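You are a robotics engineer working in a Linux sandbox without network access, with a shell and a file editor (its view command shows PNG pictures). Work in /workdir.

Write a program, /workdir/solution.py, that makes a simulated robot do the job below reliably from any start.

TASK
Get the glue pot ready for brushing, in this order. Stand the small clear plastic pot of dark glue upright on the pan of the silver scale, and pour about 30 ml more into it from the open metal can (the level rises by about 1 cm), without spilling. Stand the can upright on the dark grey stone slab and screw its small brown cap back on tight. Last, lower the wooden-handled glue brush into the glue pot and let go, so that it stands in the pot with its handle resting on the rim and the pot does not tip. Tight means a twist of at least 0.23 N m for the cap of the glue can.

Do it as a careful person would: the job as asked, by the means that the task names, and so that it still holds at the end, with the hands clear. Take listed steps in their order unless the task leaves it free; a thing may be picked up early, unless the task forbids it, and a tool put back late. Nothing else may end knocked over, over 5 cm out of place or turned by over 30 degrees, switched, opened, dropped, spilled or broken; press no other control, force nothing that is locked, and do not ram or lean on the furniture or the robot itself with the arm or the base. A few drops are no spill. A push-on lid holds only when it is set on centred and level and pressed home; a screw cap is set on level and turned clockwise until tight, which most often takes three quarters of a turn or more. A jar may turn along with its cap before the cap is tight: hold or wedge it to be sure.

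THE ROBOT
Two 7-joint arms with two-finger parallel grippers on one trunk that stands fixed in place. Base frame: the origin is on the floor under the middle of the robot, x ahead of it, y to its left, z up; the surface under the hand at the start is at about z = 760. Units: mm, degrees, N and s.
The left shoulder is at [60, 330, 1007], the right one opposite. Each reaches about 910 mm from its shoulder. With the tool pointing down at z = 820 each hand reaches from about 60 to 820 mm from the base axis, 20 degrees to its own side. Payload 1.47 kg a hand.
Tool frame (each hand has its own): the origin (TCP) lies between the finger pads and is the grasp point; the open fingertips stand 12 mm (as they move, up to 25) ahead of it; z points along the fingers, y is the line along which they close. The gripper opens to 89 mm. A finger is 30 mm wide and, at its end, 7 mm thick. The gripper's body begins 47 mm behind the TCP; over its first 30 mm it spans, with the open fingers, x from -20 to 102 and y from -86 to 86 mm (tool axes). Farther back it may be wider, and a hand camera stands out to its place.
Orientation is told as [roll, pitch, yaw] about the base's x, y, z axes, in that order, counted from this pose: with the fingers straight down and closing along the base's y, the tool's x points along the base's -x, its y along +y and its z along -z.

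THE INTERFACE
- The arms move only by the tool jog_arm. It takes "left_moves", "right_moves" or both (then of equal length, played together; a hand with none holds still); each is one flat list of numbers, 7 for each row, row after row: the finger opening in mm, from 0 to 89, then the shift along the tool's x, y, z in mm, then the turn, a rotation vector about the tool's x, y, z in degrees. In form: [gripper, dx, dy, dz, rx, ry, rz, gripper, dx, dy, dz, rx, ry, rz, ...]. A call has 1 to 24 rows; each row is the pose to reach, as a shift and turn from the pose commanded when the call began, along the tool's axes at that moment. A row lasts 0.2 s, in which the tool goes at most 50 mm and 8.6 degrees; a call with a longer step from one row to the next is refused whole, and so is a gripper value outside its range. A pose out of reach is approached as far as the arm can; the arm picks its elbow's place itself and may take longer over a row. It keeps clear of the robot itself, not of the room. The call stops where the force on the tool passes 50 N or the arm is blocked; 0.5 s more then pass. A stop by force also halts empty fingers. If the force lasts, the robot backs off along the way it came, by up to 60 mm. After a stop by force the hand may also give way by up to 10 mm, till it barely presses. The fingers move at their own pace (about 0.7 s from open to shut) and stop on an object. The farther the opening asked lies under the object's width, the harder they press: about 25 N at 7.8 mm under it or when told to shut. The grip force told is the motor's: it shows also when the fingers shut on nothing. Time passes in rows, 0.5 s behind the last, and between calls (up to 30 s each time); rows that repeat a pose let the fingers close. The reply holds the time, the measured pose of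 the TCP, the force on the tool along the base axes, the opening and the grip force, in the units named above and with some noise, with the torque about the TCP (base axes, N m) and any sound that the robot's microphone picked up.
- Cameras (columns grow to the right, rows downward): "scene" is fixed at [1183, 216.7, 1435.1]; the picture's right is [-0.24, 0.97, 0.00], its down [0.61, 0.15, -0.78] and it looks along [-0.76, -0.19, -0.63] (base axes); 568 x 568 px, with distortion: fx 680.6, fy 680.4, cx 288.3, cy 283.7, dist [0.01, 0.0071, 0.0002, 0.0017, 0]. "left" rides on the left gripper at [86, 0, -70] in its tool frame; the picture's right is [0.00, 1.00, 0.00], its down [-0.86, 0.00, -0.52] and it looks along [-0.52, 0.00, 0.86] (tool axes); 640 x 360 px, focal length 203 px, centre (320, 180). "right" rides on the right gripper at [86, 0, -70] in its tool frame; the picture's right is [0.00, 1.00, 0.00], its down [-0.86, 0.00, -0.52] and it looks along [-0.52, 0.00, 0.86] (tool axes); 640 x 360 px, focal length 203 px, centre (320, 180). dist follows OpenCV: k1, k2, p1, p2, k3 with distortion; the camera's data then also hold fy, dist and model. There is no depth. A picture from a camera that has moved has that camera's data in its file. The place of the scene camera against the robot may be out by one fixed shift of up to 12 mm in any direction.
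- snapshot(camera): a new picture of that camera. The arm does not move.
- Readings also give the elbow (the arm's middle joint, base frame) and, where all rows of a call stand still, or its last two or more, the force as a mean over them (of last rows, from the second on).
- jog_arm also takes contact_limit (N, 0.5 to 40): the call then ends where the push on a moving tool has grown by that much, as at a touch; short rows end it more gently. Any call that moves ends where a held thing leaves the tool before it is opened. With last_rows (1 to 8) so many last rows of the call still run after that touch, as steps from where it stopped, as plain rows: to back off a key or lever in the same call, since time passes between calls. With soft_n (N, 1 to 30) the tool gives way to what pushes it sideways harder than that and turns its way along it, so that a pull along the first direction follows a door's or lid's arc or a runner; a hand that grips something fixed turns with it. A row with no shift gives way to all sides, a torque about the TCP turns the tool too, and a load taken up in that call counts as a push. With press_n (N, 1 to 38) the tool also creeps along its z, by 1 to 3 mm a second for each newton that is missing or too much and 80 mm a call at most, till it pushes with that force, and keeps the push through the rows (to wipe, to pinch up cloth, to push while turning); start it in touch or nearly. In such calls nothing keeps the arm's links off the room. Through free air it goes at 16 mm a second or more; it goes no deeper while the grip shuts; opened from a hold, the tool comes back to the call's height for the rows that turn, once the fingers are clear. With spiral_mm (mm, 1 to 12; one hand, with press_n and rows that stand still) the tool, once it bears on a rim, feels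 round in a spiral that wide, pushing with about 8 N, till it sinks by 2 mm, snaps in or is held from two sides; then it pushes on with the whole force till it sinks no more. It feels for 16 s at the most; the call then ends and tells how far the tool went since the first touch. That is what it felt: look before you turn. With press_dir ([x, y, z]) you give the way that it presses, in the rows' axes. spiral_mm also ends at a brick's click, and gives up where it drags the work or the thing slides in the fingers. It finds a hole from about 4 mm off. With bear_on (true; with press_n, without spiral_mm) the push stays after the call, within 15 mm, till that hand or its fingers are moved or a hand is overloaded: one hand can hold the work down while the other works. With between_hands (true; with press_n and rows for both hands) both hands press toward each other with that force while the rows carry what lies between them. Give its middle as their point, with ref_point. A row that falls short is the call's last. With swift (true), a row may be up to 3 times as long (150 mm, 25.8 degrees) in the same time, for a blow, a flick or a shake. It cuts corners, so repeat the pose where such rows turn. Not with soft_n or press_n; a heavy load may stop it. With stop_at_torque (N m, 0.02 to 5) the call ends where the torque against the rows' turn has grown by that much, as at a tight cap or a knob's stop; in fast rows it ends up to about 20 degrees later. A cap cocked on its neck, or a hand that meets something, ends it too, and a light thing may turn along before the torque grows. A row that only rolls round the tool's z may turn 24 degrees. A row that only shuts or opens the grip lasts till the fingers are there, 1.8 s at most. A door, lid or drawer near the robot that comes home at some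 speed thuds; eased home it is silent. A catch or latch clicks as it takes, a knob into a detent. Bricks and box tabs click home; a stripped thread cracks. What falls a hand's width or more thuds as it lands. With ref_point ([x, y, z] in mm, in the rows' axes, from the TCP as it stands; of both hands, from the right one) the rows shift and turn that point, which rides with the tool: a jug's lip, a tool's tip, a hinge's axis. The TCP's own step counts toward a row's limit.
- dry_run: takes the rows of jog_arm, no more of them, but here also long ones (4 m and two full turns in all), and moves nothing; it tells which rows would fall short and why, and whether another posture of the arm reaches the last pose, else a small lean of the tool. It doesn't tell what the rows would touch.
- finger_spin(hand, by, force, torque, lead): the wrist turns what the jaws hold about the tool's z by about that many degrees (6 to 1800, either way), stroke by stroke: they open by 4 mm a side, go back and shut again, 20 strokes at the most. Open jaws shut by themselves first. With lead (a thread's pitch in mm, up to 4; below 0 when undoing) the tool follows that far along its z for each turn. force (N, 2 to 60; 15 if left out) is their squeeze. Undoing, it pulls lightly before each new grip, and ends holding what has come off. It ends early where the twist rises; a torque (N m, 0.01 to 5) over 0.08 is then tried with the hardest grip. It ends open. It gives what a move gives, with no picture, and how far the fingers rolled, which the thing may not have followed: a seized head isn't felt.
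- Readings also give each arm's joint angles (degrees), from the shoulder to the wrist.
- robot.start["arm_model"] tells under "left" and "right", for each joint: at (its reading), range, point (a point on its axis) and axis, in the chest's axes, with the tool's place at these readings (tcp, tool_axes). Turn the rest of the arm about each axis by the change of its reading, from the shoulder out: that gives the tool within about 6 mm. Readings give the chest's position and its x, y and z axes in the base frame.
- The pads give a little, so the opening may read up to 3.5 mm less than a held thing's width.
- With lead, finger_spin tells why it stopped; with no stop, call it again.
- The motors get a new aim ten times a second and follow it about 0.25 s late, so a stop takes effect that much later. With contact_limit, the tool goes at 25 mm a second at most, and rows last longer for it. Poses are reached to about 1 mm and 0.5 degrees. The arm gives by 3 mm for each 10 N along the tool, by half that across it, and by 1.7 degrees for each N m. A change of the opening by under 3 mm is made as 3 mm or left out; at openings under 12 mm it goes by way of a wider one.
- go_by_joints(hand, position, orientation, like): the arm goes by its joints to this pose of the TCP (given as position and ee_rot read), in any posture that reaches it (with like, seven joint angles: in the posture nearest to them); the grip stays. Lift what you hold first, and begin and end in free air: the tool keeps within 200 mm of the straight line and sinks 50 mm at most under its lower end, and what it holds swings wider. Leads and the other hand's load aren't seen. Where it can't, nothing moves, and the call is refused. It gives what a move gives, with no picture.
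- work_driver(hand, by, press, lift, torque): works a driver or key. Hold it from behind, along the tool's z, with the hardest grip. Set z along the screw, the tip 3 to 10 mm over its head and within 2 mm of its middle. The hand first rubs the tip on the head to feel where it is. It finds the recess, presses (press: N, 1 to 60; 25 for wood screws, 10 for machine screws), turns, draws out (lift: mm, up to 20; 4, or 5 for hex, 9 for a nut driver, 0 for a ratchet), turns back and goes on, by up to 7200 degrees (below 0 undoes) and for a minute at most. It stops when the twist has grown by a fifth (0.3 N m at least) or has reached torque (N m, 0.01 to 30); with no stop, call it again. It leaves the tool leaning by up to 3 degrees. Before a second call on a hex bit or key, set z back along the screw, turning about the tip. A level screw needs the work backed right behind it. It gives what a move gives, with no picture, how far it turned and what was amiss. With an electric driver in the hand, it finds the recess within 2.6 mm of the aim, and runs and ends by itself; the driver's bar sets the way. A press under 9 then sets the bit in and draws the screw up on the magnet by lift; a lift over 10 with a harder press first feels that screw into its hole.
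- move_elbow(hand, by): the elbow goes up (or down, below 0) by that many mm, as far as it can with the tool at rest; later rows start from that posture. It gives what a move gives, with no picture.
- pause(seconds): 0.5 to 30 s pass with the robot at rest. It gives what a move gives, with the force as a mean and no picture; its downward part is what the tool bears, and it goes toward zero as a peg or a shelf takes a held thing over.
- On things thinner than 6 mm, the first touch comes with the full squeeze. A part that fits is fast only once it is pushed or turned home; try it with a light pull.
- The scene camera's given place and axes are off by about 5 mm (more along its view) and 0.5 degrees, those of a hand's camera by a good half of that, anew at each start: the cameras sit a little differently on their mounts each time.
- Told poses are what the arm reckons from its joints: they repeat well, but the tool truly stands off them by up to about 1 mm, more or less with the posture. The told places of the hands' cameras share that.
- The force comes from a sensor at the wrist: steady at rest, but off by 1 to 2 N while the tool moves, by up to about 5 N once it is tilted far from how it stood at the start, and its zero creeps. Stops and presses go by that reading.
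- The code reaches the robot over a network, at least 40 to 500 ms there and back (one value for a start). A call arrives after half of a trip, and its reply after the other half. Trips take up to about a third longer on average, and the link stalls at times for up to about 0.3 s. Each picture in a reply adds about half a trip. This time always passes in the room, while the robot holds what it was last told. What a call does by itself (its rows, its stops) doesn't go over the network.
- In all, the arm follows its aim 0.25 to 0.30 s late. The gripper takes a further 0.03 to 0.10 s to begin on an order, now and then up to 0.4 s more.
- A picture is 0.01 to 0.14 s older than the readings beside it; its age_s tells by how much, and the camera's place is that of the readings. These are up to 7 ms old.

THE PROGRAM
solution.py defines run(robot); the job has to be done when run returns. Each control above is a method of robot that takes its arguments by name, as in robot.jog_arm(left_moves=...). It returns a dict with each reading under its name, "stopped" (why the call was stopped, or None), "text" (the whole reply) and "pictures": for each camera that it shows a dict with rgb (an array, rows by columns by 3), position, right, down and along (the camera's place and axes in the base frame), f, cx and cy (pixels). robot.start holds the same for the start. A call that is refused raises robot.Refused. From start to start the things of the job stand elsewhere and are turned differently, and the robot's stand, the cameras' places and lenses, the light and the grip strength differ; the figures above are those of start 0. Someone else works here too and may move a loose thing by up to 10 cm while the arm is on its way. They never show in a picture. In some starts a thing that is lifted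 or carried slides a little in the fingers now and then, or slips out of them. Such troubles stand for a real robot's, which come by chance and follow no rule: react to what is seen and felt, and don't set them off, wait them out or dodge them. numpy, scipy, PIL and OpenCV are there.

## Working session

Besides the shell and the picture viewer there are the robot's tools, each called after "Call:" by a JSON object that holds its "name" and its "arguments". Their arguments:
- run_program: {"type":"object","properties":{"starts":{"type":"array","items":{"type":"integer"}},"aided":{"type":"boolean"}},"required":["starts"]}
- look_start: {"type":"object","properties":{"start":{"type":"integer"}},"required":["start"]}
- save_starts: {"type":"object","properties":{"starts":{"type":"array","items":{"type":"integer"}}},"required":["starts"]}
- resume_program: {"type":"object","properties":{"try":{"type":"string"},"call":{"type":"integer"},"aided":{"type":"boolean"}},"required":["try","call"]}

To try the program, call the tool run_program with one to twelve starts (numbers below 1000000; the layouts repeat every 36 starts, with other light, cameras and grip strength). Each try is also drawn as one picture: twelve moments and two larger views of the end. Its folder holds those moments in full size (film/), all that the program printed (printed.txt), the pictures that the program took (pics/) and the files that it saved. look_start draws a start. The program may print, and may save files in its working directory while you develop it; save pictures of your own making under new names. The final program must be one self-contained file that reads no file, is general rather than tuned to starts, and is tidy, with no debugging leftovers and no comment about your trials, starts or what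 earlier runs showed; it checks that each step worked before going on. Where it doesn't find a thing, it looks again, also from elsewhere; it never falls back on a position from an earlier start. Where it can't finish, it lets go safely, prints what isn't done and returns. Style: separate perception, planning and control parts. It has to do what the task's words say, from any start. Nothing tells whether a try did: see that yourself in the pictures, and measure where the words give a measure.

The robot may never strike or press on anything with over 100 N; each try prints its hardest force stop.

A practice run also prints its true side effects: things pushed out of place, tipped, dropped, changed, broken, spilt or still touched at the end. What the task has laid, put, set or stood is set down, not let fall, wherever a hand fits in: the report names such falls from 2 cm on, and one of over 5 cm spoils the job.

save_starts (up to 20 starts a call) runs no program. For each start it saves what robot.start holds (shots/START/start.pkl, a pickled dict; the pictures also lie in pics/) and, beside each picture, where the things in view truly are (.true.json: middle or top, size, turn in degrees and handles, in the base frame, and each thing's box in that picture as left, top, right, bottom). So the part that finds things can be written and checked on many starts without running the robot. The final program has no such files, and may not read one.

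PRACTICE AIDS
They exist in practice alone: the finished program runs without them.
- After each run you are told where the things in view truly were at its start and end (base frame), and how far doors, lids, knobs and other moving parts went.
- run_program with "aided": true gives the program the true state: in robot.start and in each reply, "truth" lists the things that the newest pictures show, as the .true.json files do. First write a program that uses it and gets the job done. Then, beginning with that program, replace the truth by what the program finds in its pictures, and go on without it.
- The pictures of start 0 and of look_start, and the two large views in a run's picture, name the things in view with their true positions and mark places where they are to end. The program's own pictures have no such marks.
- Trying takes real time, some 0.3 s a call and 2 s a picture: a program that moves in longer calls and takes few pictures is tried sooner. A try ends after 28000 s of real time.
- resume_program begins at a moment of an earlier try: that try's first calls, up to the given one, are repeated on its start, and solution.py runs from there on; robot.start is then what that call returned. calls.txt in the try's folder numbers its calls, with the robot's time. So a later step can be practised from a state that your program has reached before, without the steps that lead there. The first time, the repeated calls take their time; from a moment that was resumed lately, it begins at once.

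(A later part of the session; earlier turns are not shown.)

```bash
cd /workdir && cat src/p2_planning.py
```

```text
# ======================================================================================
# Planning
# ======================================================================================

FREE_HEIGHT = TABLE + 290  # a tool up here is over everything on the table
WRIST_BEHIND_TCP, WRIST_REACH = 247.0, 660.0
TRIALS = 1500
RANDOM = np.random.default_rng(0)

LOOKOUTS = {  # a free hand rests at its first one
    "left": [Pose(vector(480, 250, 1160), tool_axes(0, 8, 180)),
             Pose(vector(500, 60, 1150), tool_axes(-15, 15, 180)),
             Pose(vector(370, 100, 1120), tool_axes(0, -5, 180))],
    "right": [Pose(vector(390, -370, 1140), tool_axes(25, 5, 180)),
              Pose(vector(520, -260, 1130), tool_axes(10, 12, 180)),
              Pose(vector(370, -200, 1120), tool_axes(0, -5, 180))],
}
ASIDE = Pose(vector(380, 420, 1140), tool_axes(0, 8, 180))  # leaves the pot to the right hand
OPEN, NARROW = 89.0, 14.0


def grasp(offset, tilt, roll=0.0):
    """How a thing sits in a tool that has taken it at an offset from its origin."""
    return seen_from(Pose(vector(*offset), tool_axes(0, tilt, roll)), Pose(np.zeros(3), np.eye(3)))


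Hold = namedtuple("Hold", "in_tool opening width stand_offs freedom")
"""A way to hold a thing. The stand-offs, each back and up, lead to it."""

POT_HOLD = Hold(grasp((0, 0, 38), 0, 180), OPEN, 67.5, [(0, 150), (0, 70), (0, 50)],
                Freedom((0, 0, 0), [(0, 0), (0, 0), (-4, 32), (0, 0)]))
CAN_HOLD = Hold(grasp((-5, 0, 80), 75), OPEN, 84.5, [(90, 70), (50, 22), (50, 0)],
                Freedom((0, 0, CAN_HEIGHT), [(-64, 16), (-0.5, 1.5), (-32, 44), (-24, 24)]))
CAN_BRACE = Hold(grasp((-7, 0, 55), 82), OPEN, 84.5, [(110, 110), (60, 55), (60, 0)], None)
CAP_HOLD = Hold(grasp((-4.5, 0, 30.5), 42), 55.0, 36.5, [(0, 110), (0, 45), (0, 25)], None)
BRUSH_GRIP = (78, 0, 26.5)
BRUSH_HOLD = Hold(grasp(BRUSH_GRIP, 0), 40.0, 11.5, [(0, 130), (0, 55), (0, 25)],
                  Freedom((78, 0, BRUSH_RADIUS), [(-24, 24), (0, 0), (0, 0), (-40, 40)]))
STROKE, THREAD_PITCH = 50.0, 3.0  # one stroke turns the cap this far
BRUSH_LEAN = 39.0  # at which the handle just meets the rim

Reach = namedtuple("Reach", "arm joints other_arm")
"""An arm, how it stands, and the balls that cover the other one."""
Route = namedtuple("Route", "pick way postures room")
"""The chosen alternative: its index, by name its poses and the joints at them, its least room."""
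Pour = namedtuple("Pour", "azimuth postures")
"""Where the fingers point while pouring, and the postures that the arm goes through."""


class Setback(Exception):
    """A step went wrong in a way that another go may put right."""


class Arm:
    """The kinematics and bulk of one arm, for many postures at a time."""

    def __init__(self, model, chest):
        self.zero = np.array(model["at"])
        self.low, self.high = np.array(model["range"]).T
        self.points = point_of(chest, model["point"])
        self.shoulder = self.points[0]
        axes = rotate(chest.axes, model["axis"])
        self.axes = axes / np.linalg.norm(axes, axis=1, keepdims=True)
        self.crosses = np.array([np.cross(np.eye(3), axis) for axis in self.axes])
        tool = Rotation.from_matrix(np.transpose(model["tool_axes"])).as_matrix()
        self.tool = composed(chest, Pose(np.array(model["tcp"]), tool))

    def bearing(self, place):
        return azimuth_of(place - self.shoulder)

    def raised(self, pose):
        """A tool pose lifted to free air, and drawn in as far as the arm's length asks."""
        place = at_height(pose.place, np.maximum(pose.place[..., 2], FREE_HEIGHT))
        wrist = place - WRIST_BEHIND_TCP * pose.axes[..., 2] - self.shoulder
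        excess = spacing(wrist, 0) - np.sqrt(np.maximum(WRIST_REACH ** 2 - wrist[..., 2] ** 2, 0))
        return Pose(place - heading(azimuth_of(wrist)) * np.maximum(excess, 0)[..., None], pose.axes)

    def forward(self, joints):
        """The tool's poses, and each joint's point and axis."""
        angles = np.radians(joints - self.zero).T[..., None, None]
        axes, shift = np.broadcast_to(np.eye(3), (len(joints), 3, 3)), 0.0
        points, directions = [], []
        for point, axis, cross, angle in zip(self.points, self.axes, self.crosses, angles):
            points.append(axes @ point + shift)
            directions.append(axes @ axis)
            axes = axes @ (np.eye(3) + np.sin(angle) * cross + (1 - np.cos(angle)) * (cross @ cross))
            shift = points[-1] - axes @ point
        return composed(Pose(shift, axes), self.tool), np.stack(points, 1), np.stack(directions, 1)

    def solve(self, goal, joints, rounds):
        """Joints that reach the goal poses with least motion, and by how much they miss."""
        for remaining in range(rounds, -1, -1):
            tool, points, directions = self.forward(joints)
            twist = Rotation.from_matrix(goal.axes @ inverse(tool.axes)).as_rotvec()
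            error = np.hstack([goal.place - tool.place, 200 * twist])
            if not remaining:
                return joints, np.linalg.norm(error, axis=1)
            rates = np.dstack([np.cross(directions, tool.place[:, None] - points), 200 * directions])
            damped = inverse(rates) @ rates + 100 * np.eye(6)
            change = np.degrees(rates @ np.linalg.solve(damped, error[..., None]))[..., 0]
            change *= np.minimum(1, 25 / (np.abs(change).max(1, keepdims=True) + 1e-9))
            joints = np.clip(joints + change, self.low, self.high)

    def balls(self, joints, gap):
        """Centres and radii of balls that cover the hand and the forearm; the elbow comes last."""
        half, share = gap / 2, gap / 89
        pairs = [(x, half + 4, 18 - 12 * share ** 3, 7) for x in (-8, 8)]
        pairs += [(0, half + 9, -25, 16), (0, 42 + 34 * share, -45 - 25 * share ** 2, 13),
                  (0, 27, -72, 27), (0, 20, -105, 33)]
        hand = np.array([(x, side * y, z, radius) for x, y, z, radius in pairs for side in (-1, 1)]
                        + [(-42, 0, -102, 23), (93, 0, -87, 21), (0, 0, -140, 46), (0, 0, -185, 45)])
        tool, points, directions = self.forward(joints)
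        elbow, wrist = points[:, 3], points[:, 4]
        forearm = directions[:, 4] * ((elbow - wrist) * directions[:, 4]).sum(1, keepdims=True)
        links = [wrist + side * 35 * directions[:, 5] for side in (-1, 1)]
        links += [wrist + part * forearm for part in (0.25, 0.5, 0.75)] + [elbow]
        centres = np.hstack([tool.place[:, None] + hand[:, :3] @ inverse(tool.axes), np.stack(links, 1)])
        return centres, np.r_[hand[:, 3], 48, 48, 52, 52, 52, 85]


def beside(points, obstacle):
    """Level distance from an obstacle's side; below 0 within it."""
    out = np.abs((points - obstacle.top.place) @ obstacle.top.axes[:, :2]) - obstacle.half
    return np.linalg.norm(np.maximum(out, 0), axis=-1) + np.minimum(out.max(-1), 0) - obstacle.radius


def roominess(centres, radii, obstacles, other_arm):
    """How much room each posture leaves; the slim parts of the hand need less than the links."""
    bulky = radii >= 45
    room = np.where(bulky, centres[..., 2] - TABLE, np.inf)
    for obstacle in obstacles:
        aside, above = beside(centres, obstacle), centres[..., 2] - obstacle.top.place[2]
        outside = np.hypot(np.maximum(aside, 0), np.maximum(above, 0))
        room = np.minimum(room, outside + np.minimum(np.maximum(aside, above), 0))
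    others, other_radii = other_arm
    apart = (centres ** 2).sum(-1)[..., None] + (others ** 2).sum(-1) - 2 * centres @ others.T
    room = np.minimum(room, (np.sqrt(np.abs(apart)) - other_radii).min(-1) - 20) - radii
    return np.where(bulky, room, 10 + 2 * room).min(-1)


def best_route(reach, way, obstacles, cost=0.0, gap=OPEN, regroup=True):
    """Picks, among alternative ways, the one that the arm can follow with most room to spare.

    With regroup the arm goes to the first pose by its joints, in any posture; else it jogs there.
    """
    arm = reach.arm
    way = {name: Pose(np.broadcast_to(place, (TRIALS, 3)), np.broadcast_to(axes, (TRIALS, 3, 3)))
           for name, (place, axes) in way.items()}

    def ease(postures):
        centres, radii = arm.balls(postures, gap)
        margin = np.minimum(postures - arm.low, arm.high - postures).min(1)
        sagging = np.maximum(arm.shoulder[2] + 15 - centres[:, -1, 2], 0)
        room = roominess(centres, radii, obstacles, reach.other_arm)
        return np.minimum(np.minimum(room, 2 * margin), 50) - sagging

    def by_joints(goal, postures):
        blend = RANDOM.uniform(0, 1.5, (TRIALS, 1)).clip(0, 1)
        seeds = postures + blend * (0.9 * RANDOM.uniform(arm.low, arm.high, (TRIALS, 7)) - postures)
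        reached, miss = arm.solve(goal, seeds, 30)
        eases = [ease(postures + share * (reached - postures)) for share in np.linspace(0.2, 1, 7)]
        travel = np.abs(reached - postures).max(1)
        return reached, np.min(eases, 0) - 0.03 * travel - 100 * np.maximum(miss - 1, 0)

    def by_jogging(goal, postures):
        begin = arm.forward(postures)[0]
        shift = goal.place - begin.place
        twist = turn_between(begin.axes, goal.axes)
        lengths = np.maximum(np.linalg.norm(shift, axis=1) / 45, np.linalg.norm(twist, axis=1) / 10)
        steps, eases = int(np.median(lengths)) + 1, []
        for share in np.arange(1, steps + 1) / steps:
            before = postures
            postures, miss = arm.solve(Pose(begin.place + share * shift, begin.axes @ turn(twist, share)), before, 3)
            jerk = np.maximum(np.abs(postures - before).max(1) - 12, 0)
            eases.append(ease(postures) - 2 * jerk - 100 * np.maximum(miss - 1, 0))
        return postures, np.min(eases, 0)

    alive, postures, trail = np.arange(TRIALS), np.tile(reach.joints, (TRIALS, 1)), {}
    worst, total = np.full(TRIALS, np.inf), np.zeros(TRIALS)
    for legs, (name, goal) in enumerate(way.items(), 1):
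        travel = by_joints if regroup and legs == 1 else by_jogging
        postures, eased = travel(Pose(goal.place[alive], goal.axes[alive]), postures)
        trail[name] = dict(zip(alive, postures))
        worst[alive], total[alive] = np.minimum(worst[alive], eased), total[alive] + eased
        keep = np.argsort((cost - worst - total / legs)[alive])[:max(3 * len(alive) // 4, 300)]
        alive, postures = alive[keep], postures[keep]
    pick = alive[0]
    if worst[pick] < -10:
        raise Setback("no way for the arm with room enough")
    return Route(pick, {name: Pose(pose.place[pick], pose.axes[pick]) for name, pose in way.items()},
                 {name: trail[name][pick] for name in way}, worst[pick])


def spread(low, high):
    return RANDOM.uniform(low, high, TRIALS)


def low_heights(place):
    """Heights at which to carry a small thing from a place; most of them just clear the slab."""
    return max(SLAB_TOP + 15, place[2] + 20) + 220 * spread(0, 1) ** 5


def upright(place, azimuth):
    return Pose(place, turn(UP, azimuth))


def backed(tool, by, up=0.0):
    """A tool pose drawn back level, against the way its fingers point, and lifted."""
    return shifted(tool, up * UP - by * heading(azimuth_of(tool.axes[..., 2])))


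def viewpoints(target, azimuth, elevation, distance, swivel):
    """Tool poses, camera toward the arm's side, that show a target from a direction."""
    toward = -(heading(azimuth) * np.cos(np.radians(elevation))[:, None]
               + UP * np.sin(np.radians(elevation))[:, None])
    facing = azimuth + 180 + swivel
    ahead = np.degrees(np.arctan2((toward * heading(facing)).sum(1), -toward[:, 2]))
    axes = tool_axes(facing, ahead - 20, 180)
    return Pose(target - toward * distance[:, None] - axes @ CAMERA_IN_TOOL, axes)


def withdrawn(tool):
    return shifted(tool, -70 * tool.axes[..., 2])


def taking_way(arm, thing, hold):
    """From free air by two places to look from, and one to go straight in from, to the grasp."""
    take = carrying(thing, hold.in_tool)
    far, near, poised = (backed(take, *stand_off) for stand_off in hold.stand_offs)
    return {"enter": arm.raised(far), "far": far, "near": near, "poised": poised, "take": take}


def leaving_way(arm, tool):
    return {"clear": withdrawn(tool), "leave": arm.raised(withdrawn(tool))}


def plan_rest(reach, bench, lookout):
    return best_route(reach, {"enter": lookout}, bench.obstacles())


def plan_pot(reach, bench):
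    """From above; then a carry just as high as what lies in the way asks."""
    pot, spot = bench[POT].place, point_of(bench.pan, [-10, -10, 0])
    taking, setting = spread(-40, 130), spread(-20, 60)
    path = np.linspace(pot, spot, 30)
    height = 16 + max(obstacle.top.place[2] for obstacle in bench.obstacles(POT)
                      if beside(path, obstacle).min() < POT_RADIUS + 18)
    way = taking_way(reach.arm, upright(pot, taking), POT_HOLD)
    put = carrying(upright(spot, setting), POT_HOLD.in_tool)
    way |= {"lift": shifted(way["take"], (height - pot[2]) * UP),
            "over": shifted(put, (height - spot[2]) * UP), "put": put}
    return best_route(reach, way | leaving_way(reach.arm, put), bench.obstacles(POT),
                      0.1 * np.abs(taking) + 0.1 * np.abs(setting))


def pouring(pot, azimuth, tilt):
    """The can's pose, tipped to the right of an azimuth, with its lip over the pot."""
    height = np.interp(tilt, [0, 30, 45, 60, 75, 90, 110], [160, 140, 112, 84, 58, 36, 30])
    aside = np.interp(tilt, [0, 30, 45, 60], [90, 45, 22, 10])
    lip = pot + (POT_HEIGHT + height) * UP + aside * heading(azimuth + 90)
    axes = turn(heading(azimuth), tilt) @ turn(UP, azimuth)
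    return Pose(lip - rotate(axes, [0, -NECK_RADIUS, CAN_HEIGHT]), axes)


def overhead(can):
    """The can's pose at the height at which it passes over the pot."""
    return Pose(at_height(can.place, PAN_TOP + POT_HEIGHT + 60), can.axes)


def can_spot(bench, left, right):
    """The place on the slab nearest to its middle that both arms reach with ease."""
    room = SLAB_HALF[0] - CAN_RADIUS - 10
    offsets = grid(np.linspace(-room, room, 25), np.linspace(-room, room, 25), [SLAB_TOP - TABLE])
    places = point_of(bench[SLAB], offsets)
    stretch = (np.maximum(spacing(places, left.shoulder) - 760, 0) ** 2
               + np.maximum(spacing(places, right.shoulder) - 785, 0) ** 2)
    return places[np.argmin(stretch + 0.05 * spacing(offsets, 0) ** 2)]


def setting_way(arm, spot, in_tool):
    can = upright(spot, arm.bearing(spot) + spread(-10, 40))
    put = carrying(can, in_tool)
    return {"over": carrying(overhead(can), in_tool), "put": put} | leaving_way(arm, put)


def plan_can(reach, bench, spot):
    """From the side, in a posture that lasts through pouring and setting down."""
    can = upright(bench[CAN].place, reach.arm.bearing(bench[CAN].place) + spread(-15, 40))
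    azimuth = spread(-15, 25)
    tipping = [pouring(bench[POT].place, azimuth, tilt) for tilt in (0, 45, 80, 110, 45, 0)]
    by_pot = dict(enumerate([overhead(tipping[0]), *tipping, overhead(tipping[0])]))
    way = taking_way(reach.arm, can, CAN_HOLD)
    way |= {name: carrying(pose, CAN_HOLD.in_tool) for name, pose in ({"lift": overhead(can)} | by_pot).items()}
    way |= setting_way(reach.arm, spot, CAN_HOLD.in_tool)
    route = best_route(reach, way, bench.obstacles(CAN), 0.3 * np.abs(azimuth))
    return route, Pour(azimuth[route.pick], [route.postures[name] for name in by_pot])


def plan_setting(reach, bench, spot, in_tool):
    return best_route(reach, setting_way(reach.arm, spot, in_tool), bench.obstacles(CAN), regroup=False)


def plan_reading(reach, bench):
    """A view of the display from the right, under the pouring hand."""
    side = azimuth_of(bench[SCALE].axes[:, 0]) + spread(-125, -95)
    distance, swivel = spread(235, 290), spread(-75, -10)
    look = viewpoints(point_of(bench[SCALE], DISPLAY_MIDDLE), side, spread(38, 47), distance, swivel)
    way = {"enter": reach.arm.raised(backed(look, 40)), "look": look}
    return best_route(reach, way, bench.obstacles(CAN), 0.1 * distance, gap=NARROW)


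def turning_way(arm, can):
    """Fingers at a slant, so that the camera looks straight down on cap and mouth."""
    seat = can + CAP_SEAT * UP
    cap = upright(seat, arm.bearing(seat) + STROKE / 2 + spread(-15, 15))
    begin = carrying(cap, CAP_HOLD.in_tool)
    end = carrying(Pose(seat, cap.axes @ turn(UP, -STROKE)), CAP_HOLD.in_tool)
    return {"begin": begin, "end": end, "again": begin, "last": end} | leaving_way(arm, end)


def capping_way(arm, can):
    """Up beside the can, in over its mouth and through the strokes."""
    way = turning_way(arm, can)
    hover = backed(way["begin"], 50, 42)
    rise = shifted(hover, -spread(90, 170)[:, None] * heading(arm.bearing(can) - spread(0, 50)))
    return {"rise": rise, "hover": hover} | way


def plan_cap(reach, bench):
    """The cap is carried low to where it waits while the other hand takes hold of the can."""
    arm, cap, can = reach.arm, bench[CAP].place, bench[CAN].place
    way = taking_way(arm, upright(cap, arm.bearing(cap) + spread(-25, 35)), CAP_HOLD)
    height = low_heights(cap)
    spot = can - spread(200, 300)[:, None] * heading(arm.bearing(can) - spread(0, 30))
    waiting = carrying(upright(at_height(spot, height), arm.bearing(spot) + spread(-10, 25)), CAP_HOLD.in_tool)
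    way |= {"lift": shifted(way["take"], (height - cap[2])[:, None] * UP), "wait": waiting}
    return best_route(reach, way | capping_way(arm, can), bench.obstacles(), 0.3 * height, CAP_HOLD.opening)


def plan_capping(reach, bench):
    way = capping_way(reach.arm, bench[CAN].place)
    return best_route(reach, way, bench.obstacles(), gap=CAP_HOLD.opening, regroup=False)


def plan_retightening(reach, bench):
    way = turning_way(reach.arm, bench[CAN].place)
    way = taking_way(reach.arm, composed(way["begin"], CAP_HOLD.in_tool), CAP_HOLD) | way
    return best_route(reach, way, bench.obstacles(), gap=CAP_HOLD.opening)


def plan_brace(reach, bench):
    """The other hand's hold low on the can."""
    can = upright(bench[CAN].place, reach.arm.bearing(bench[CAN].place) + spread(-15, 40))
    return best_route(reach, taking_way(reach.arm, can, CAN_BRACE), bench.obstacles(CAN))


def brush_pose(tip, facing, tilt, roll):
    """The brush with its tip at a place, as a tool with that azimuth, tilt and roll would hold it."""
    axes = tool_axes(facing, tilt, roll) @ BRUSH_HOLD.in_tool.axes
    return Pose(tip - rotate(axes, BRUSH_TIP), axes)


def dipping_way(arm, pot, in_tool):
    """The brush goes in leaning, till its tip is at the far wall and its handle at the rim."""
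    facing, tilt = arm.bearing(pot) + spread(-25, 25), spread(65, 90)
    roll = np.degrees(np.arccos(np.cos(np.radians(BRUSH_LEAN)) / np.sin(np.radians(tilt))))
    roll *= RANDOM.choice([-1, 1], TRIALS)
    leaning = heading(azimuth_of(tool_axes(facing, tilt, roll)[..., 0]))
    tips = {"above": pot + 115 * UP, "rim": pot + 78 * UP, "put": pot + 8 * UP - 22 * leaning}
    way = {name: carrying(brush_pose(tip, facing, tilt, roll), in_tool) for name, tip in tips.items()}
    return way | leaving_way(arm, way["put"])


def plan_brush(reach, bench):
    """From above; then the brush is carried low, past the near side of the can, and up to the pot."""
    arm, brush, pot = reach.arm, bench[BRUSH], bench[POT].place
    way = taking_way(arm, brush, BRUSH_HOLD)
    height, facing = low_heights(brush.place), arm.bearing(pot) + spread(-15, 15)
    passing = at_height(bench[CAN].place - spread(150, 220)[:, None] * heading(0), height + BRUSH_GRIP[2])
    nearby = brush_pose(pot + (POT_HEIGHT + 60) * UP - 100 * heading(facing), facing, 60, 0)
    way |= {"lift": shifted(way["take"], (height - brush.place[2])[:, None] * UP),
            "pass": Pose(passing, tool_axes(spread(-10, 20), 0)), "nearby": carrying(nearby, BRUSH_HOLD.in_tool)}
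    way |= dipping_way(arm, pot, BRUSH_HOLD.in_tool)
    return best_route(reach, way, bench.obstacles(BRUSH), 0.3 * height, BRUSH_HOLD.opening)


def plan_dip(reach, bench, in_tool):
    way = dipping_way(reach.arm, bench[POT].place, in_tool)
    return best_route(reach, way, bench.obstacles(BRUSH), gap=BRUSH_HOLD.opening, regroup=False)


class Dosing:
    """Chooses short pours, each from what the one before it gave."""

    EMPTY_CAN = 240.0
    FLOW = 0.6  # grams in one row, for each degree of tilt past the brink
    DRAIN = 17.0  # grams that move the brink by one degree
    RAMP_ROWS = 1.5

    def __init__(self, can_weight):
        self.brink = self.brink_for(can_weight / 0.00981 - self.EMPTY_CAN) - 4
        self.flowing = False

    @staticmethod
    def brink_for(millilitres):
        """The tilt at which that much glue reaches the can's lip."""
        x, y, z = grid(np.arange(-42, 43, 3.0), np.arange(-42, 43, 3.0), np.arange(2.5, CAN_HEIGHT, 3)).T
        inside = np.hypot(x, y) < np.interp(z, [122, 150], [41.5, 15])
        tilts = np.radians(np.arange(110.0, 30.0, -1))
        heights = np.outer(np.cos(tilts), z[inside] - CAN_HEIGHT) - np.outer(np.sin(tilts), x[inside] - 15)
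        return np.interp(millilitres, 0.027 * (heights < 0).sum(1), np.degrees(tilts))

    def next_pour(self, missing):
        """The tilt to go to and the number of rows to stay there."""
        portion = missing if self.flowing and missing < 14 else min(0.6 * missing, 16)
        head = np.clip(portion / (self.FLOW * (4 + self.RAMP_ROWS)), 1.8, 3.5)
        rows = np.clip(round(portion / (self.FLOW * head) - self.RAMP_ROWS), 1, 6 if self.flowing else 4)
        return self.brink + head, int(rows)

    def note(self, tilt, rows, gained):
        self.brink = tilt - gained / (self.FLOW * (rows + self.RAMP_ROWS)) + gained / self.DRAIN
        self.flowing |= gained > 1
```

```bash
cd /workdir && cat src/p3_control.py
```

```text
# ======================================================================================
# Control
# ======================================================================================

DOSE, DOSE_TOLERANCE = 31.0, 3.0  # grams
TIGHT, TWIST_LIMIT = 0.28, 0.33  # N m
MOST_SETBACKS = 10
STEPS = ("stand the pot on the scale", "top up the pot", "stand the can on the slab",
         "screw the cap on tight", "stand the brush in the pot")

EMPTY = Pose(np.zeros(3), np.eye(3))
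Load = namedtuple("Load", "thing hold")
Leg = namedtuple("Leg", "hand undo")
"""Something that a hand has done, and the call that takes it back."""


class Hand:
    """One arm with its gripper and camera. It notes its legs on a trail that both hands share."""

    def __init__(self, robot, side, readings, trail):
        self.robot, self.side, self.readings, self.trail = robot, side, readings, trail
        chest = Pose(np.array(readings["chest position"]), np.transpose(readings["chest axes"]))
        self.arm = Arm(readings["arm_model"][side], chest)
        self.aim, self.opening, self.mount = self.pose, OPEN, CAMERA_IN_TOOL
        self.load, self.in_tool = None, EMPTY

    def read(self, name):
        return np.array(self.readings[f"{self.side}_{name}"], float)

    @property
    def pose(self):
        turned = Rotation.from_euler("xyz", self.read("ee_rot"), degrees=True).as_matrix()
        return Pose(self.read("position"), turned @ FINGERS_DOWN)

    @property
    def load_pose(self):
        return composed(self.pose, self.in_tool)

    def is_at(self, pose):
        return (np.linalg.norm(self.pose.place - pose.place) < 4
                and np.linalg.norm(turn_between(self.pose.axes, pose.axes)) < 3)

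    def spans(self, hold):
        return abs(self.read("finger_gap") - hold.width) < 3.5

    def order(self, control, **arguments):
        """Makes a call and notes its readings; tells why it was stopped, if it was."""
        try:
            reply = getattr(self.robot, control)(**arguments)
        except self.robot.Refused as refusal:
            raise Setback(f"the robot refused a move: {refusal}") from refusal
        self.readings.update(reply)
        return reply["stopped"]

    def note(self, undo, *arguments):
        self.trail.append(Leg(self, partial(undo, *arguments)))

    def look(self):
        picture = self.robot.snapshot(camera=self.side)["pictures"][self.side]
        return View(picture, self.pose, self.read("finger_gap"), self.mount)

    def calibrate_camera(self):
        self.mount = self.mount + camera_offset([self.look()])

    def borne(self):
        """The downward force on the hand at rest."""
        self.order("pause", seconds=1.0)
        return -self.read("mean force")[2]

    # ---- moving ----

    def go_by_joints(self, route):
        """Goes to the first pose of a route, in the posture planned for it."""
        pose = route.way["enter"]
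        with warnings.catch_warnings():
            warnings.simplefilter("ignore")  # at gimbal lock any of the angles' solutions will do
            angles = Rotation.from_matrix(pose.axes @ FINGERS_DOWN).as_euler("xyz", degrees=True)
        stopped = self.order("go_by_joints", hand=self.side, position=pose.place.tolist(),
                             orientation=angles.tolist(), like=route.postures["enter"].tolist())
        self.aim = self.pose
        if stopped:
            raise Setback(f"the {self.side} arm was stopped: {stopped}")

    def enter(self, route, opening):
        self.note(self.grip, OPEN)
        self.go_by_joints(route)
        self.grip(opening)

    def follow(self, poses, step=40.0, spin=7.0, **options):
        """Jogs through poses, of which a repeated one is a row's wait; tells what cut that short."""
        rows = []
        for begin, end in zip([self.aim, *poses], poses):
            shift, twist = end.place - begin.place, turn_between(begin.axes, end.axes)
            count = int(max(np.linalg.norm(shift) / step, np.linalg.norm(twist) / spin) - 1e-6) + 1
            rows += [Pose(begin.place + share * shift, begin.axes @ turn(twist, share))
                     for share in np.arange(1, count + 1) / count]
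        while rows:
            batch, rows = rows[:24], rows[24:]
            moves = [[self.opening, *seen_from(self.aim, row).place, *turn_between(self.aim.axes, row.axes)]
                     for row in batch]
            stopped = self.order("jog_arm", **{f"{self.side}_moves": np.ravel(moves).tolist()}, **options)
            if stopped or not self.is_at(batch[-1]):
                self.aim = self.pose
                return stopped or "it fell short"
            self.aim = batch[-1]
        return None

    def play(self, poses, **pace):
        """Like follow, where nothing should be met and the load should stay."""
        trouble = self.follow(poses, **pace)
        if self.load and not self.spans(self.load.hold):
            name = self.load.thing.name
            self.unload()
            raise Setback(f"the {name} has left the fingers")
        if trouble:
            raise Setback(f"the {self.side} hand didn't get there: {trouble}")

    def note_pose(self):
        self.note(self.go_back, composed(self.aim, self.in_tool))

    def go_back(self, pose):
        self.play([carrying(pose, self.in_tool)], step=20 if self.load else 30, spin=4)

    def move(self, *poses, **pace):
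        for pose in poses:
            self.note_pose()
            self.play([pose], **pace)

    def carry(self, *poses, **pace):
        """Brings the load to these poses."""
        self.move(*(carrying(pose, self.in_tool) for pose in poses), **pace)

    def settle(self, pose):
        """Goes to a pose in free air, and then makes up for what the reading shows is left."""
        self.follow([pose])
        self.aim = self.pose
        if np.linalg.norm(self.aim.place - pose.place) > 1.5:
            self.play([pose])

    def feel_to(self, pose, force):
        """Creeps toward a pose until something is touched; tells how much of the way is left."""
        self.note_pose()
        for _ in range(3):
            before = self.pose.place
            if not self.follow([pose], step=5, contact_limit=force):
                break
            if np.linalg.norm(self.pose.place - before) < 2:
                break
        return np.linalg.norm(self.pose.place - pose.place)

    def lower_onto(self, pose, force, depth=10.0):
        """Lowers the load until it bears; tells how high over the pose that is."""
        tool = carrying(pose, self.in_tool)
        if not self.follow([shifted(tool, -depth * UP)], step=4, contact_limit=force):
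            raise Setback(f"nothing bears the {self.load.thing.name}")
        return self.pose.place[2] - tool.place[2]

    # ---- holding ----

    def grip(self, opening):
        if opening != self.opening:
            self.opening = opening
            self.follow([self.aim])

    def shut_on(self, thing, hold):
        self.note(self.grip, hold.opening)
        self.grip(0.0)
        if not self.spans(hold):
            raise Setback(f"the fingers have missed the {thing.name}")

    def grasp(self, thing, hold, lift):
        self.shut_on(thing, hold)
        self.load, self.in_tool = Load(thing, hold), hold.in_tool
        self.note(self.put_back)
        self.play([shifted(self.aim, lift * UP)], step=10)

    def check_load(self, most_slide, most_pivot):
        """Looks where the load sits in the fingers now; too far a move calls for a new grasp."""
        thing, hold = self.load
        sighting = find_held(self.look(), thing, hold.in_tool, hold.freedom)
        if sighting.score < thing.least:
            raise Setback(f"the {thing.name} doesn't show in the fingers")
        self.in_tool = sighting.pose
        slide = seen_from(sighting.pose, EMPTY).place - seen_from(hold.in_tool, EMPTY).place
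        pivot = turn_between(hold.in_tool.axes, sighting.pose.axes)
        if np.linalg.norm(slide) > most_slide or np.linalg.norm(pivot) > most_pivot:
            raise Setback(f"the {thing.name} has moved in the fingers")

    def unload(self):
        """The load is to stay where it is: the hand's way back now is to let go and draw out."""
        self.trail[:] = [leg for leg in self.trail if leg.hand is not self]
        self.note(self.leave, self.load.hold.opening)
        self.load, self.in_tool = None, EMPTY

    def put_back(self):
        drop = self.load_pose.place[2] - TABLE + 10
        self.follow([shifted(self.aim, -drop * UP)], step=4, contact_limit=4)
        self.unload()

    def leave(self, opening):
        self.grip(opening)
        if self.pose.place[2] < FREE_HEIGHT - 5:
            for pose in leaving_way(self.arm, self.aim).values():
                self.go_back(pose)
        self.grip(OPEN)


class Job:
    """The steps of the job. Each begins with free hands; the look round after it shows if it held."""

    def __init__(self, robot):
        self.robot, self.bench, self.trail = robot, Bench(), []
        readings = dict(robot.start)
        self.hands = self.left, self.right = [Hand(robot, side, readings, self.trail) for side in LOOKOUTS]
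        self.vantages = iter(())
        self.tare, self.poured = None, 0.0
        self.cap_set_on = self.cap_tight = False
        self.brush_lean = None  # the azimuth toward which it was left leaning
        self.to_do = list(STEPS)

    # ---- keeping the arms apart ----

    def reach(self, hand, *later_postures):
        """What a hand has to plan with; the other arm is to go through the later postures."""
        other = self.right if hand is self.left else self.left
        postures = np.array([other.read("joint angles"), *later_postures])
        centres, radii = other.arm.balls(postures, other.read("finger_gap"))
        return Reach(hand.arm, hand.read("joint angles"), (np.vstack(centres), np.tile(radii, len(postures))))

    def park(self, hand, pose):
        if not hand.is_at(pose):
            hand.go_by_joints(plan_rest(self.reach(hand), self.bench, pose))

    def back_out(self, legs_to_keep=0):
        """Takes back the legs of both hands, the last one first; a hand that is free goes to rest."""
        while len(self.trail) > legs_to_keep:
            hand, undo = self.trail.pop()
            undo()
            if not any(leg.hand is hand for leg in self.trail):
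                self.park(hand, LOOKOUTS[hand.side][0])

    def clear_hands(self):
        """Backs out all the way, whatever goes wrong on it; what is still held is put back."""
        while self.trail:
            try:
                self.back_out()
            except Setback as setback:
                print(f"While clearing the hands: {setback}.")

    # ---- keeping track of the bench ----

    def looks_round(self):
        """Yields more and more views from the hands, and at last the scene camera's."""
        views = [hand.look() for hand in self.hands if not hand.is_at(LOOKOUTS[hand.side][0])]
        for lookouts in zip(*LOOKOUTS.values()):
            for hand, lookout in zip(self.hands, lookouts):
                self.park(hand, lookout)
            views = views + [hand.look() for hand in self.hands]
            yield views
        yield [View(self.robot.snapshot(camera="scene")["pictures"]["scene"])]

    def sight(self, thing, search):
        """The thing's pose by the first views that show it, or None."""
        self.vantages, vantages = itertools.tee(self.vantages)
        for views in vantages:
            sighting = search(views)
            if sighting.score >= thing.least:
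                return sighting.pose
        return None

    def find(self, thing):
        pose = self.sight(thing, lambda views: self.bench.search(views, thing))
        if pose is None:
            raise Setback(f"the {thing.name} is nowhere to be seen")
        self.bench[thing] = pose

    def refind(self, thing, hand, known, tolerance):
        """A thing's pose by a close look, provided that it is still about where it was."""
        sighting = find_standing([hand.look()], thing, known.place[2], known.place, 48)
        if sighting.score < thing.least or spacing(sighting.pose.place, known.place) > tolerance:
            raise Setback(f"the {thing.name} is not where it was")
        return sighting.pose if thing.rod else Pose(sighting.pose.place, known.axes)

    def confirm(self, thing):
        """Raises a setback if a thing shows elsewhere than before."""
        known, views = self.bench[thing], [hand.look() for hand in self.hands]
        sighting = find_standing(views, thing, known.place[2], known.place, 120)
        clearer = sighting.score >= max(thing.least, judged(views, thing, known).score + 0.2)
        if clearer and spacing(sighting.pose.place, known.place) > 18:
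            raise Setback(f"the {thing.name} has been moved")

    def next_step(self):
        """Looks the bench over; gives the first step that is still to do, or None."""
        bench, self.vantages = self.bench, self.looks_round()
        for thing in (SCALE, SLAB, POT):
            self.find(thing)
        if self.cap_set_on:
            capped = self.sight(CAPPED_CAN, lambda views: find_standing(
                views, CAPPED_CAN, SLAB_TOP, bench[CAN].place, 40))
            self.cap_set_on = capped is not None
            bench[CAN] = capped or bench[CAN]
        if not self.cap_set_on:
            self.find(CAN)
        brush_stands = self.brush_lean is not None and self.sight(
            HANDLE, lambda views: find_leaning(views, bench[POT], self.brush_lean)) is not None
        done = [bench.pot_on_pan, self.poured >= DOSE - DOSE_TOLERANCE, bench.can_on_slab,
                self.cap_set_on and self.cap_tight, brush_stands]
        self.to_do = [name for name, is_done in zip(STEPS, done) if not is_done]
        steps = [self.stand_pot, self.top_up, self.stand_can, self.cap_can, self.stand_brush]
        return next((step for step, is_done in zip(steps, done) if not is_done), None)

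    # ---- taking and leaving things ----

    def close_in(self, hand, thing, known, route, hold):
        """Follows a route to its grasp, put right by two close looks, and stops short of gripping."""
        hand.enter(route, hold.opening)
        way = {name: seen_from(known, pose) for name, pose in route.way.items()}
        for name, tolerance in (("far", 25), ("near", 10)):
            hand.move(composed(known, way[name]))
            known = self.refind(thing, hand, known, tolerance)
        hand.move(composed(known, way["poised"]))
        if hand.feel_to(composed(known, way["take"]), 5) > 3:
            raise Setback(f"the fingers met something on their way round the {thing.name}")

    def set_down(self, hand, thing, pose, force):
        """Stands the load on its place, and leaves it there only if it bears at the right height."""
        hand.carry(shifted(pose, 14 * UP), step=15)
        hand.note_pose()
        if hand.lower_onto(pose, force) > 7:
            hand.check_load(60, 12)
            if hand.lower_onto(pose, force) > 7:
                raise Setback(f"the {thing.name} bears too high up")
        self.bench[thing] = standing([*hand.load_pose.place[:2], 0], pose.place[2])
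        hand.unload()

    # ---- the pot ----

    def stand_pot(self):
        hand, bench = self.left, self.bench
        route = plan_pot(self.reach(hand), bench)
        self.close_in(hand, POT, bench[POT], route, POT_HOLD)
        hand.grasp(POT, POT_HOLD, (route.way["lift"].place - route.way["take"].place)[2])
        hand.check_load(12, 1)
        self.confirm(SCALE)
        hand.move(route.way["over"], step=20, spin=5)
        self.set_down(hand, POT, composed(route.way["put"], POT_HOLD.in_tool), 3)

    # ---- the can ----

    def take_can(self):
        """Lifts the can over the pot's height; gives its weight and the plan for pouring."""
        hand, bench = self.left, self.bench
        route, pour = plan_can(self.reach(hand), bench, can_spot(bench, self.left.arm, self.right.arm))
        self.close_in(hand, CAN, bench[CAN], route, CAN_HOLD)
        unloaded, lifted = hand.borne(), overhead(composed(hand.aim, CAN_HOLD.in_tool))
        hand.grasp(HELD_CAN, CAN_HOLD, 30)
        hand.check_load(20, 10)
        weight = hand.borne() - unloaded
        hand.carry(lifted, step=20)
        hand.check_load(20, 10)
        return weight, pour

    def weigh_pot(self):
        for _ in range(3):
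            grams = read_display(self.right.look(), self.bench[SCALE])
            if grams is not None:
                return grams
            self.right.play([shifted(self.right.aim, [0, -4, 4])])
        raise Setback("the scale can't be read")

    def top_up(self):
        hand, bench = self.left, self.bench
        weight, pour = self.take_can()
        dosing, tipped = Dosing(weight), partial(pouring, bench[POT].place, pour.azimuth)
        self.confirm(POT)
        hand.carry(overhead(tipped(0)), step=25, spin=4)
        hand.check_load(25, 10)
        legs_to_pot = len(self.trail)
        reading = plan_reading(self.reach(self.right, *pour.postures), bench)
        self.right.enter(reading, NARROW)
        self.right.move(reading.way["look"])
        if self.tare is None:
            self.tare = self.weigh_pot()
        hand.carry(*(tipped(tilt) for tilt in (0, 30, 45, 60)), step=15, spin=3)
        hand.check_load(30, 15)
        self.refind(POT, self.right, bench[POT], 12)
        self.dose(tipped, dosing)
        self.back_out(legs_to_pot)
        self.put_can_on_slab()

    def dose(self, tipped, dosing):
        """Pours in short dips of the can, each ending tipped back, and weighs the pot after each."""
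        hand = self.left
        hand.note_pose()
        self.poured = self.weigh_pot() - self.tare
        while self.poured < DOSE - DOSE_TOLERANCE:
            tilt, rows = dosing.next_pour(DOSE - self.poured)
            if tilt > 112:
                raise Setback("the can gives no more")
            dry, wet = (carrying(tipped(angle), hand.in_tool) for angle in (tilt - 8, tilt))
            hand.play([dry] + [wet] * (rows + 1) + [dry] * 2, step=15, spin=2.7)
            gained = self.weigh_pot() - self.tare - self.poured
            dosing.note(tilt, rows, gained)
            self.poured += gained
            hand.check_load(35, 15)

    def stand_can(self):
        self.take_can()
        self.put_can_on_slab()

    def put_can_on_slab(self):
        hand, bench = self.left, self.bench
        hand.check_load(35, 12)
        self.confirm(SLAB)
        route = plan_setting(self.reach(hand), bench, can_spot(bench, hand.arm, self.right.arm), hand.in_tool)
        put = composed(route.way["put"], hand.in_tool)
        hand.move(route.way["over"], step=25, spin=4)
        hand.check_load(60, 12)
        self.set_down(hand, CAN, put, 4)

    # ---- the cap ----

    def cap_can(self):
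        hand, bench = self.left, self.bench
        self.cap_tight = False
        if self.cap_set_on:
            self.brace_can(CAPPED_CAN)
            self.close_in(hand, CAPPED_CAN, bench[CAN], plan_retightening(self.reach(hand), bench), CAP_HOLD)
            hand.grasp(CAP, CAP_HOLD, 0)
            self.centre_cap()
        else:
            self.find(CAP)
            self.find(BRUSH)
            route = plan_cap(self.reach(hand), bench)
            self.close_in(hand, CAP, bench[CAP], route, CAP_HOLD)
            hand.grasp(CAP, CAP_HOLD, 20)
            hand.move(route.way["lift"], route.way["wait"], step=20)
            self.brace_can(CAN)
            way = plan_capping(self.reach(hand), bench).way
            hand.move(way["rise"], way["hover"], step=25)
            self.seat_cap(composed(way["begin"], CAP_HOLD.in_tool).axes)
        cap, self.cap_set_on = hand.load_pose, True
        hand.unload()
        self.tighten(cap)

    def brace_can(self, looks):
        hand, bench = self.right, self.bench
        self.close_in(hand, looks, bench[CAN], plan_brace(self.reach(hand), bench), CAN_BRACE)
        hand.shut_on(CAN, CAN_BRACE)

    def centre_cap(self):
        """Looks where the cap sits between the fingers, at the height at which it was taken."""
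        hand = self.left
        hand.in_tool = seen_from(hand.pose, self.refind(CAP, hand, hand.load_pose, 9))

    def seat_cap(self, axes):
        """Lowers the cap onto the neck and feels round until it has sunk over it."""
        hand, bench = self.left, self.bench
        self.centre_cap()
        bench[CAN] = self.refind(CAN, hand, bench[CAN], 15)
        seat = Pose(bench[CAN].place + CAP_SEAT * UP, axes)
        hand.carry(shifted(seat, 22 * UP), step=15)
        hand.note_pose()
        if hand.lower_onto(seat, 4, depth=6) > 6:
            hand.follow([hand.aim] * 3, press_n=8, spiral_mm=4, press_dir=(-UP @ hand.aim.axes).tolist())
            hand.aim = hand.pose
        if not hand.spans(CAP_HOLD) or hand.load_pose.place[2] > seat.place[2] + 6:
            raise Setback("the cap hasn't gone over the neck")

    def twist(self):
        """The torque that passes from hand to hand about the can's axis."""
        return (self.right.read("ft_torque")[2] - self.left.read("ft_torque")[2]) / 2

    def tighten(self, cap):
        """Turns the cap clockwise in strokes until it bears the twist."""
        hand = self.left
        in_tool, turned = seen_from(hand.pose, cap), 0.0

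        def stroke(angles):
            return [carrying(Pose(cap.place - THREAD_PITCH * min(turned + angle, 300) / 360 * UP,
                                  turn(UP, -angle) @ cap.axes), in_tool) for angle in angles]

        slack = self.twist()
        for _ in range(20):
            hand.follow(stroke(np.linspace(5, STROKE, 10)), stop_at_torque=TWIST_LIMIT)
            if self.twist() - slack >= TIGHT:
                self.cap_tight = True
                return
            turned -= azimuth_of(cap.axes.T @ composed(hand.pose, in_tool).axes[:, 0])
            hand.grip(CAP_HOLD.width + 12)
            hand.settle(*stroke([0]))
            slack = self.twist()
            hand.grip(0.0)
            if not hand.spans(CAP_HOLD):
                raise Setback("the fingers have lost the cap")
        raise Setback("the cap turns without getting tight")

    # ---- the brush ----

    def stand_brush(self):
        hand, bench = self.right, self.bench
        self.find(BRUSH)
        self.park(self.left, ASIDE)
        route = plan_brush(self.reach(hand), bench)
        self.close_in(hand, BRUSH, bench[BRUSH], route, BRUSH_HOLD)
        hand.grasp(HELD_BRUSH, BRUSH_HOLD, 25)
        hand.move(*(route.way[name] for name in ("lift", "pass", "nearby")), step=20, spin=5)
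        hand.check_load(25, 25)
        self.confirm(POT)
        way = plan_dip(self.reach(hand), bench, hand.in_tool).way
        above, rim, put = (composed(way[name], hand.in_tool) for name in ("above", "rim", "put"))
        hand.carry(above, step=25, spin=5)
        hand.check_load(25, 25)
        hand.carry(rim, step=15)
        if hand.feel_to(carrying(put, hand.in_tool), 3) > 18:
            raise Setback("the brush has met the pot too high up")
        self.brush_lean = azimuth_of(put.axes[:, 0])
        hand.unload()


def run(robot):
    job = Job(robot)
    for hand in job.hands:
        hand.calibrate_camera()
    for _ in range(len(STEPS) + MOST_SETBACKS):
        try:
            step = job.next_step()
            if step is None:
                print(f"Done: the pot has had {job.poured:.0f} g of glue.")
                return
            step()
        except Setback as setback:
            print(f"Setback: {setback}.")
        job.clear_hands()
    print("Not done:", "; ".join(job.to_do))
```

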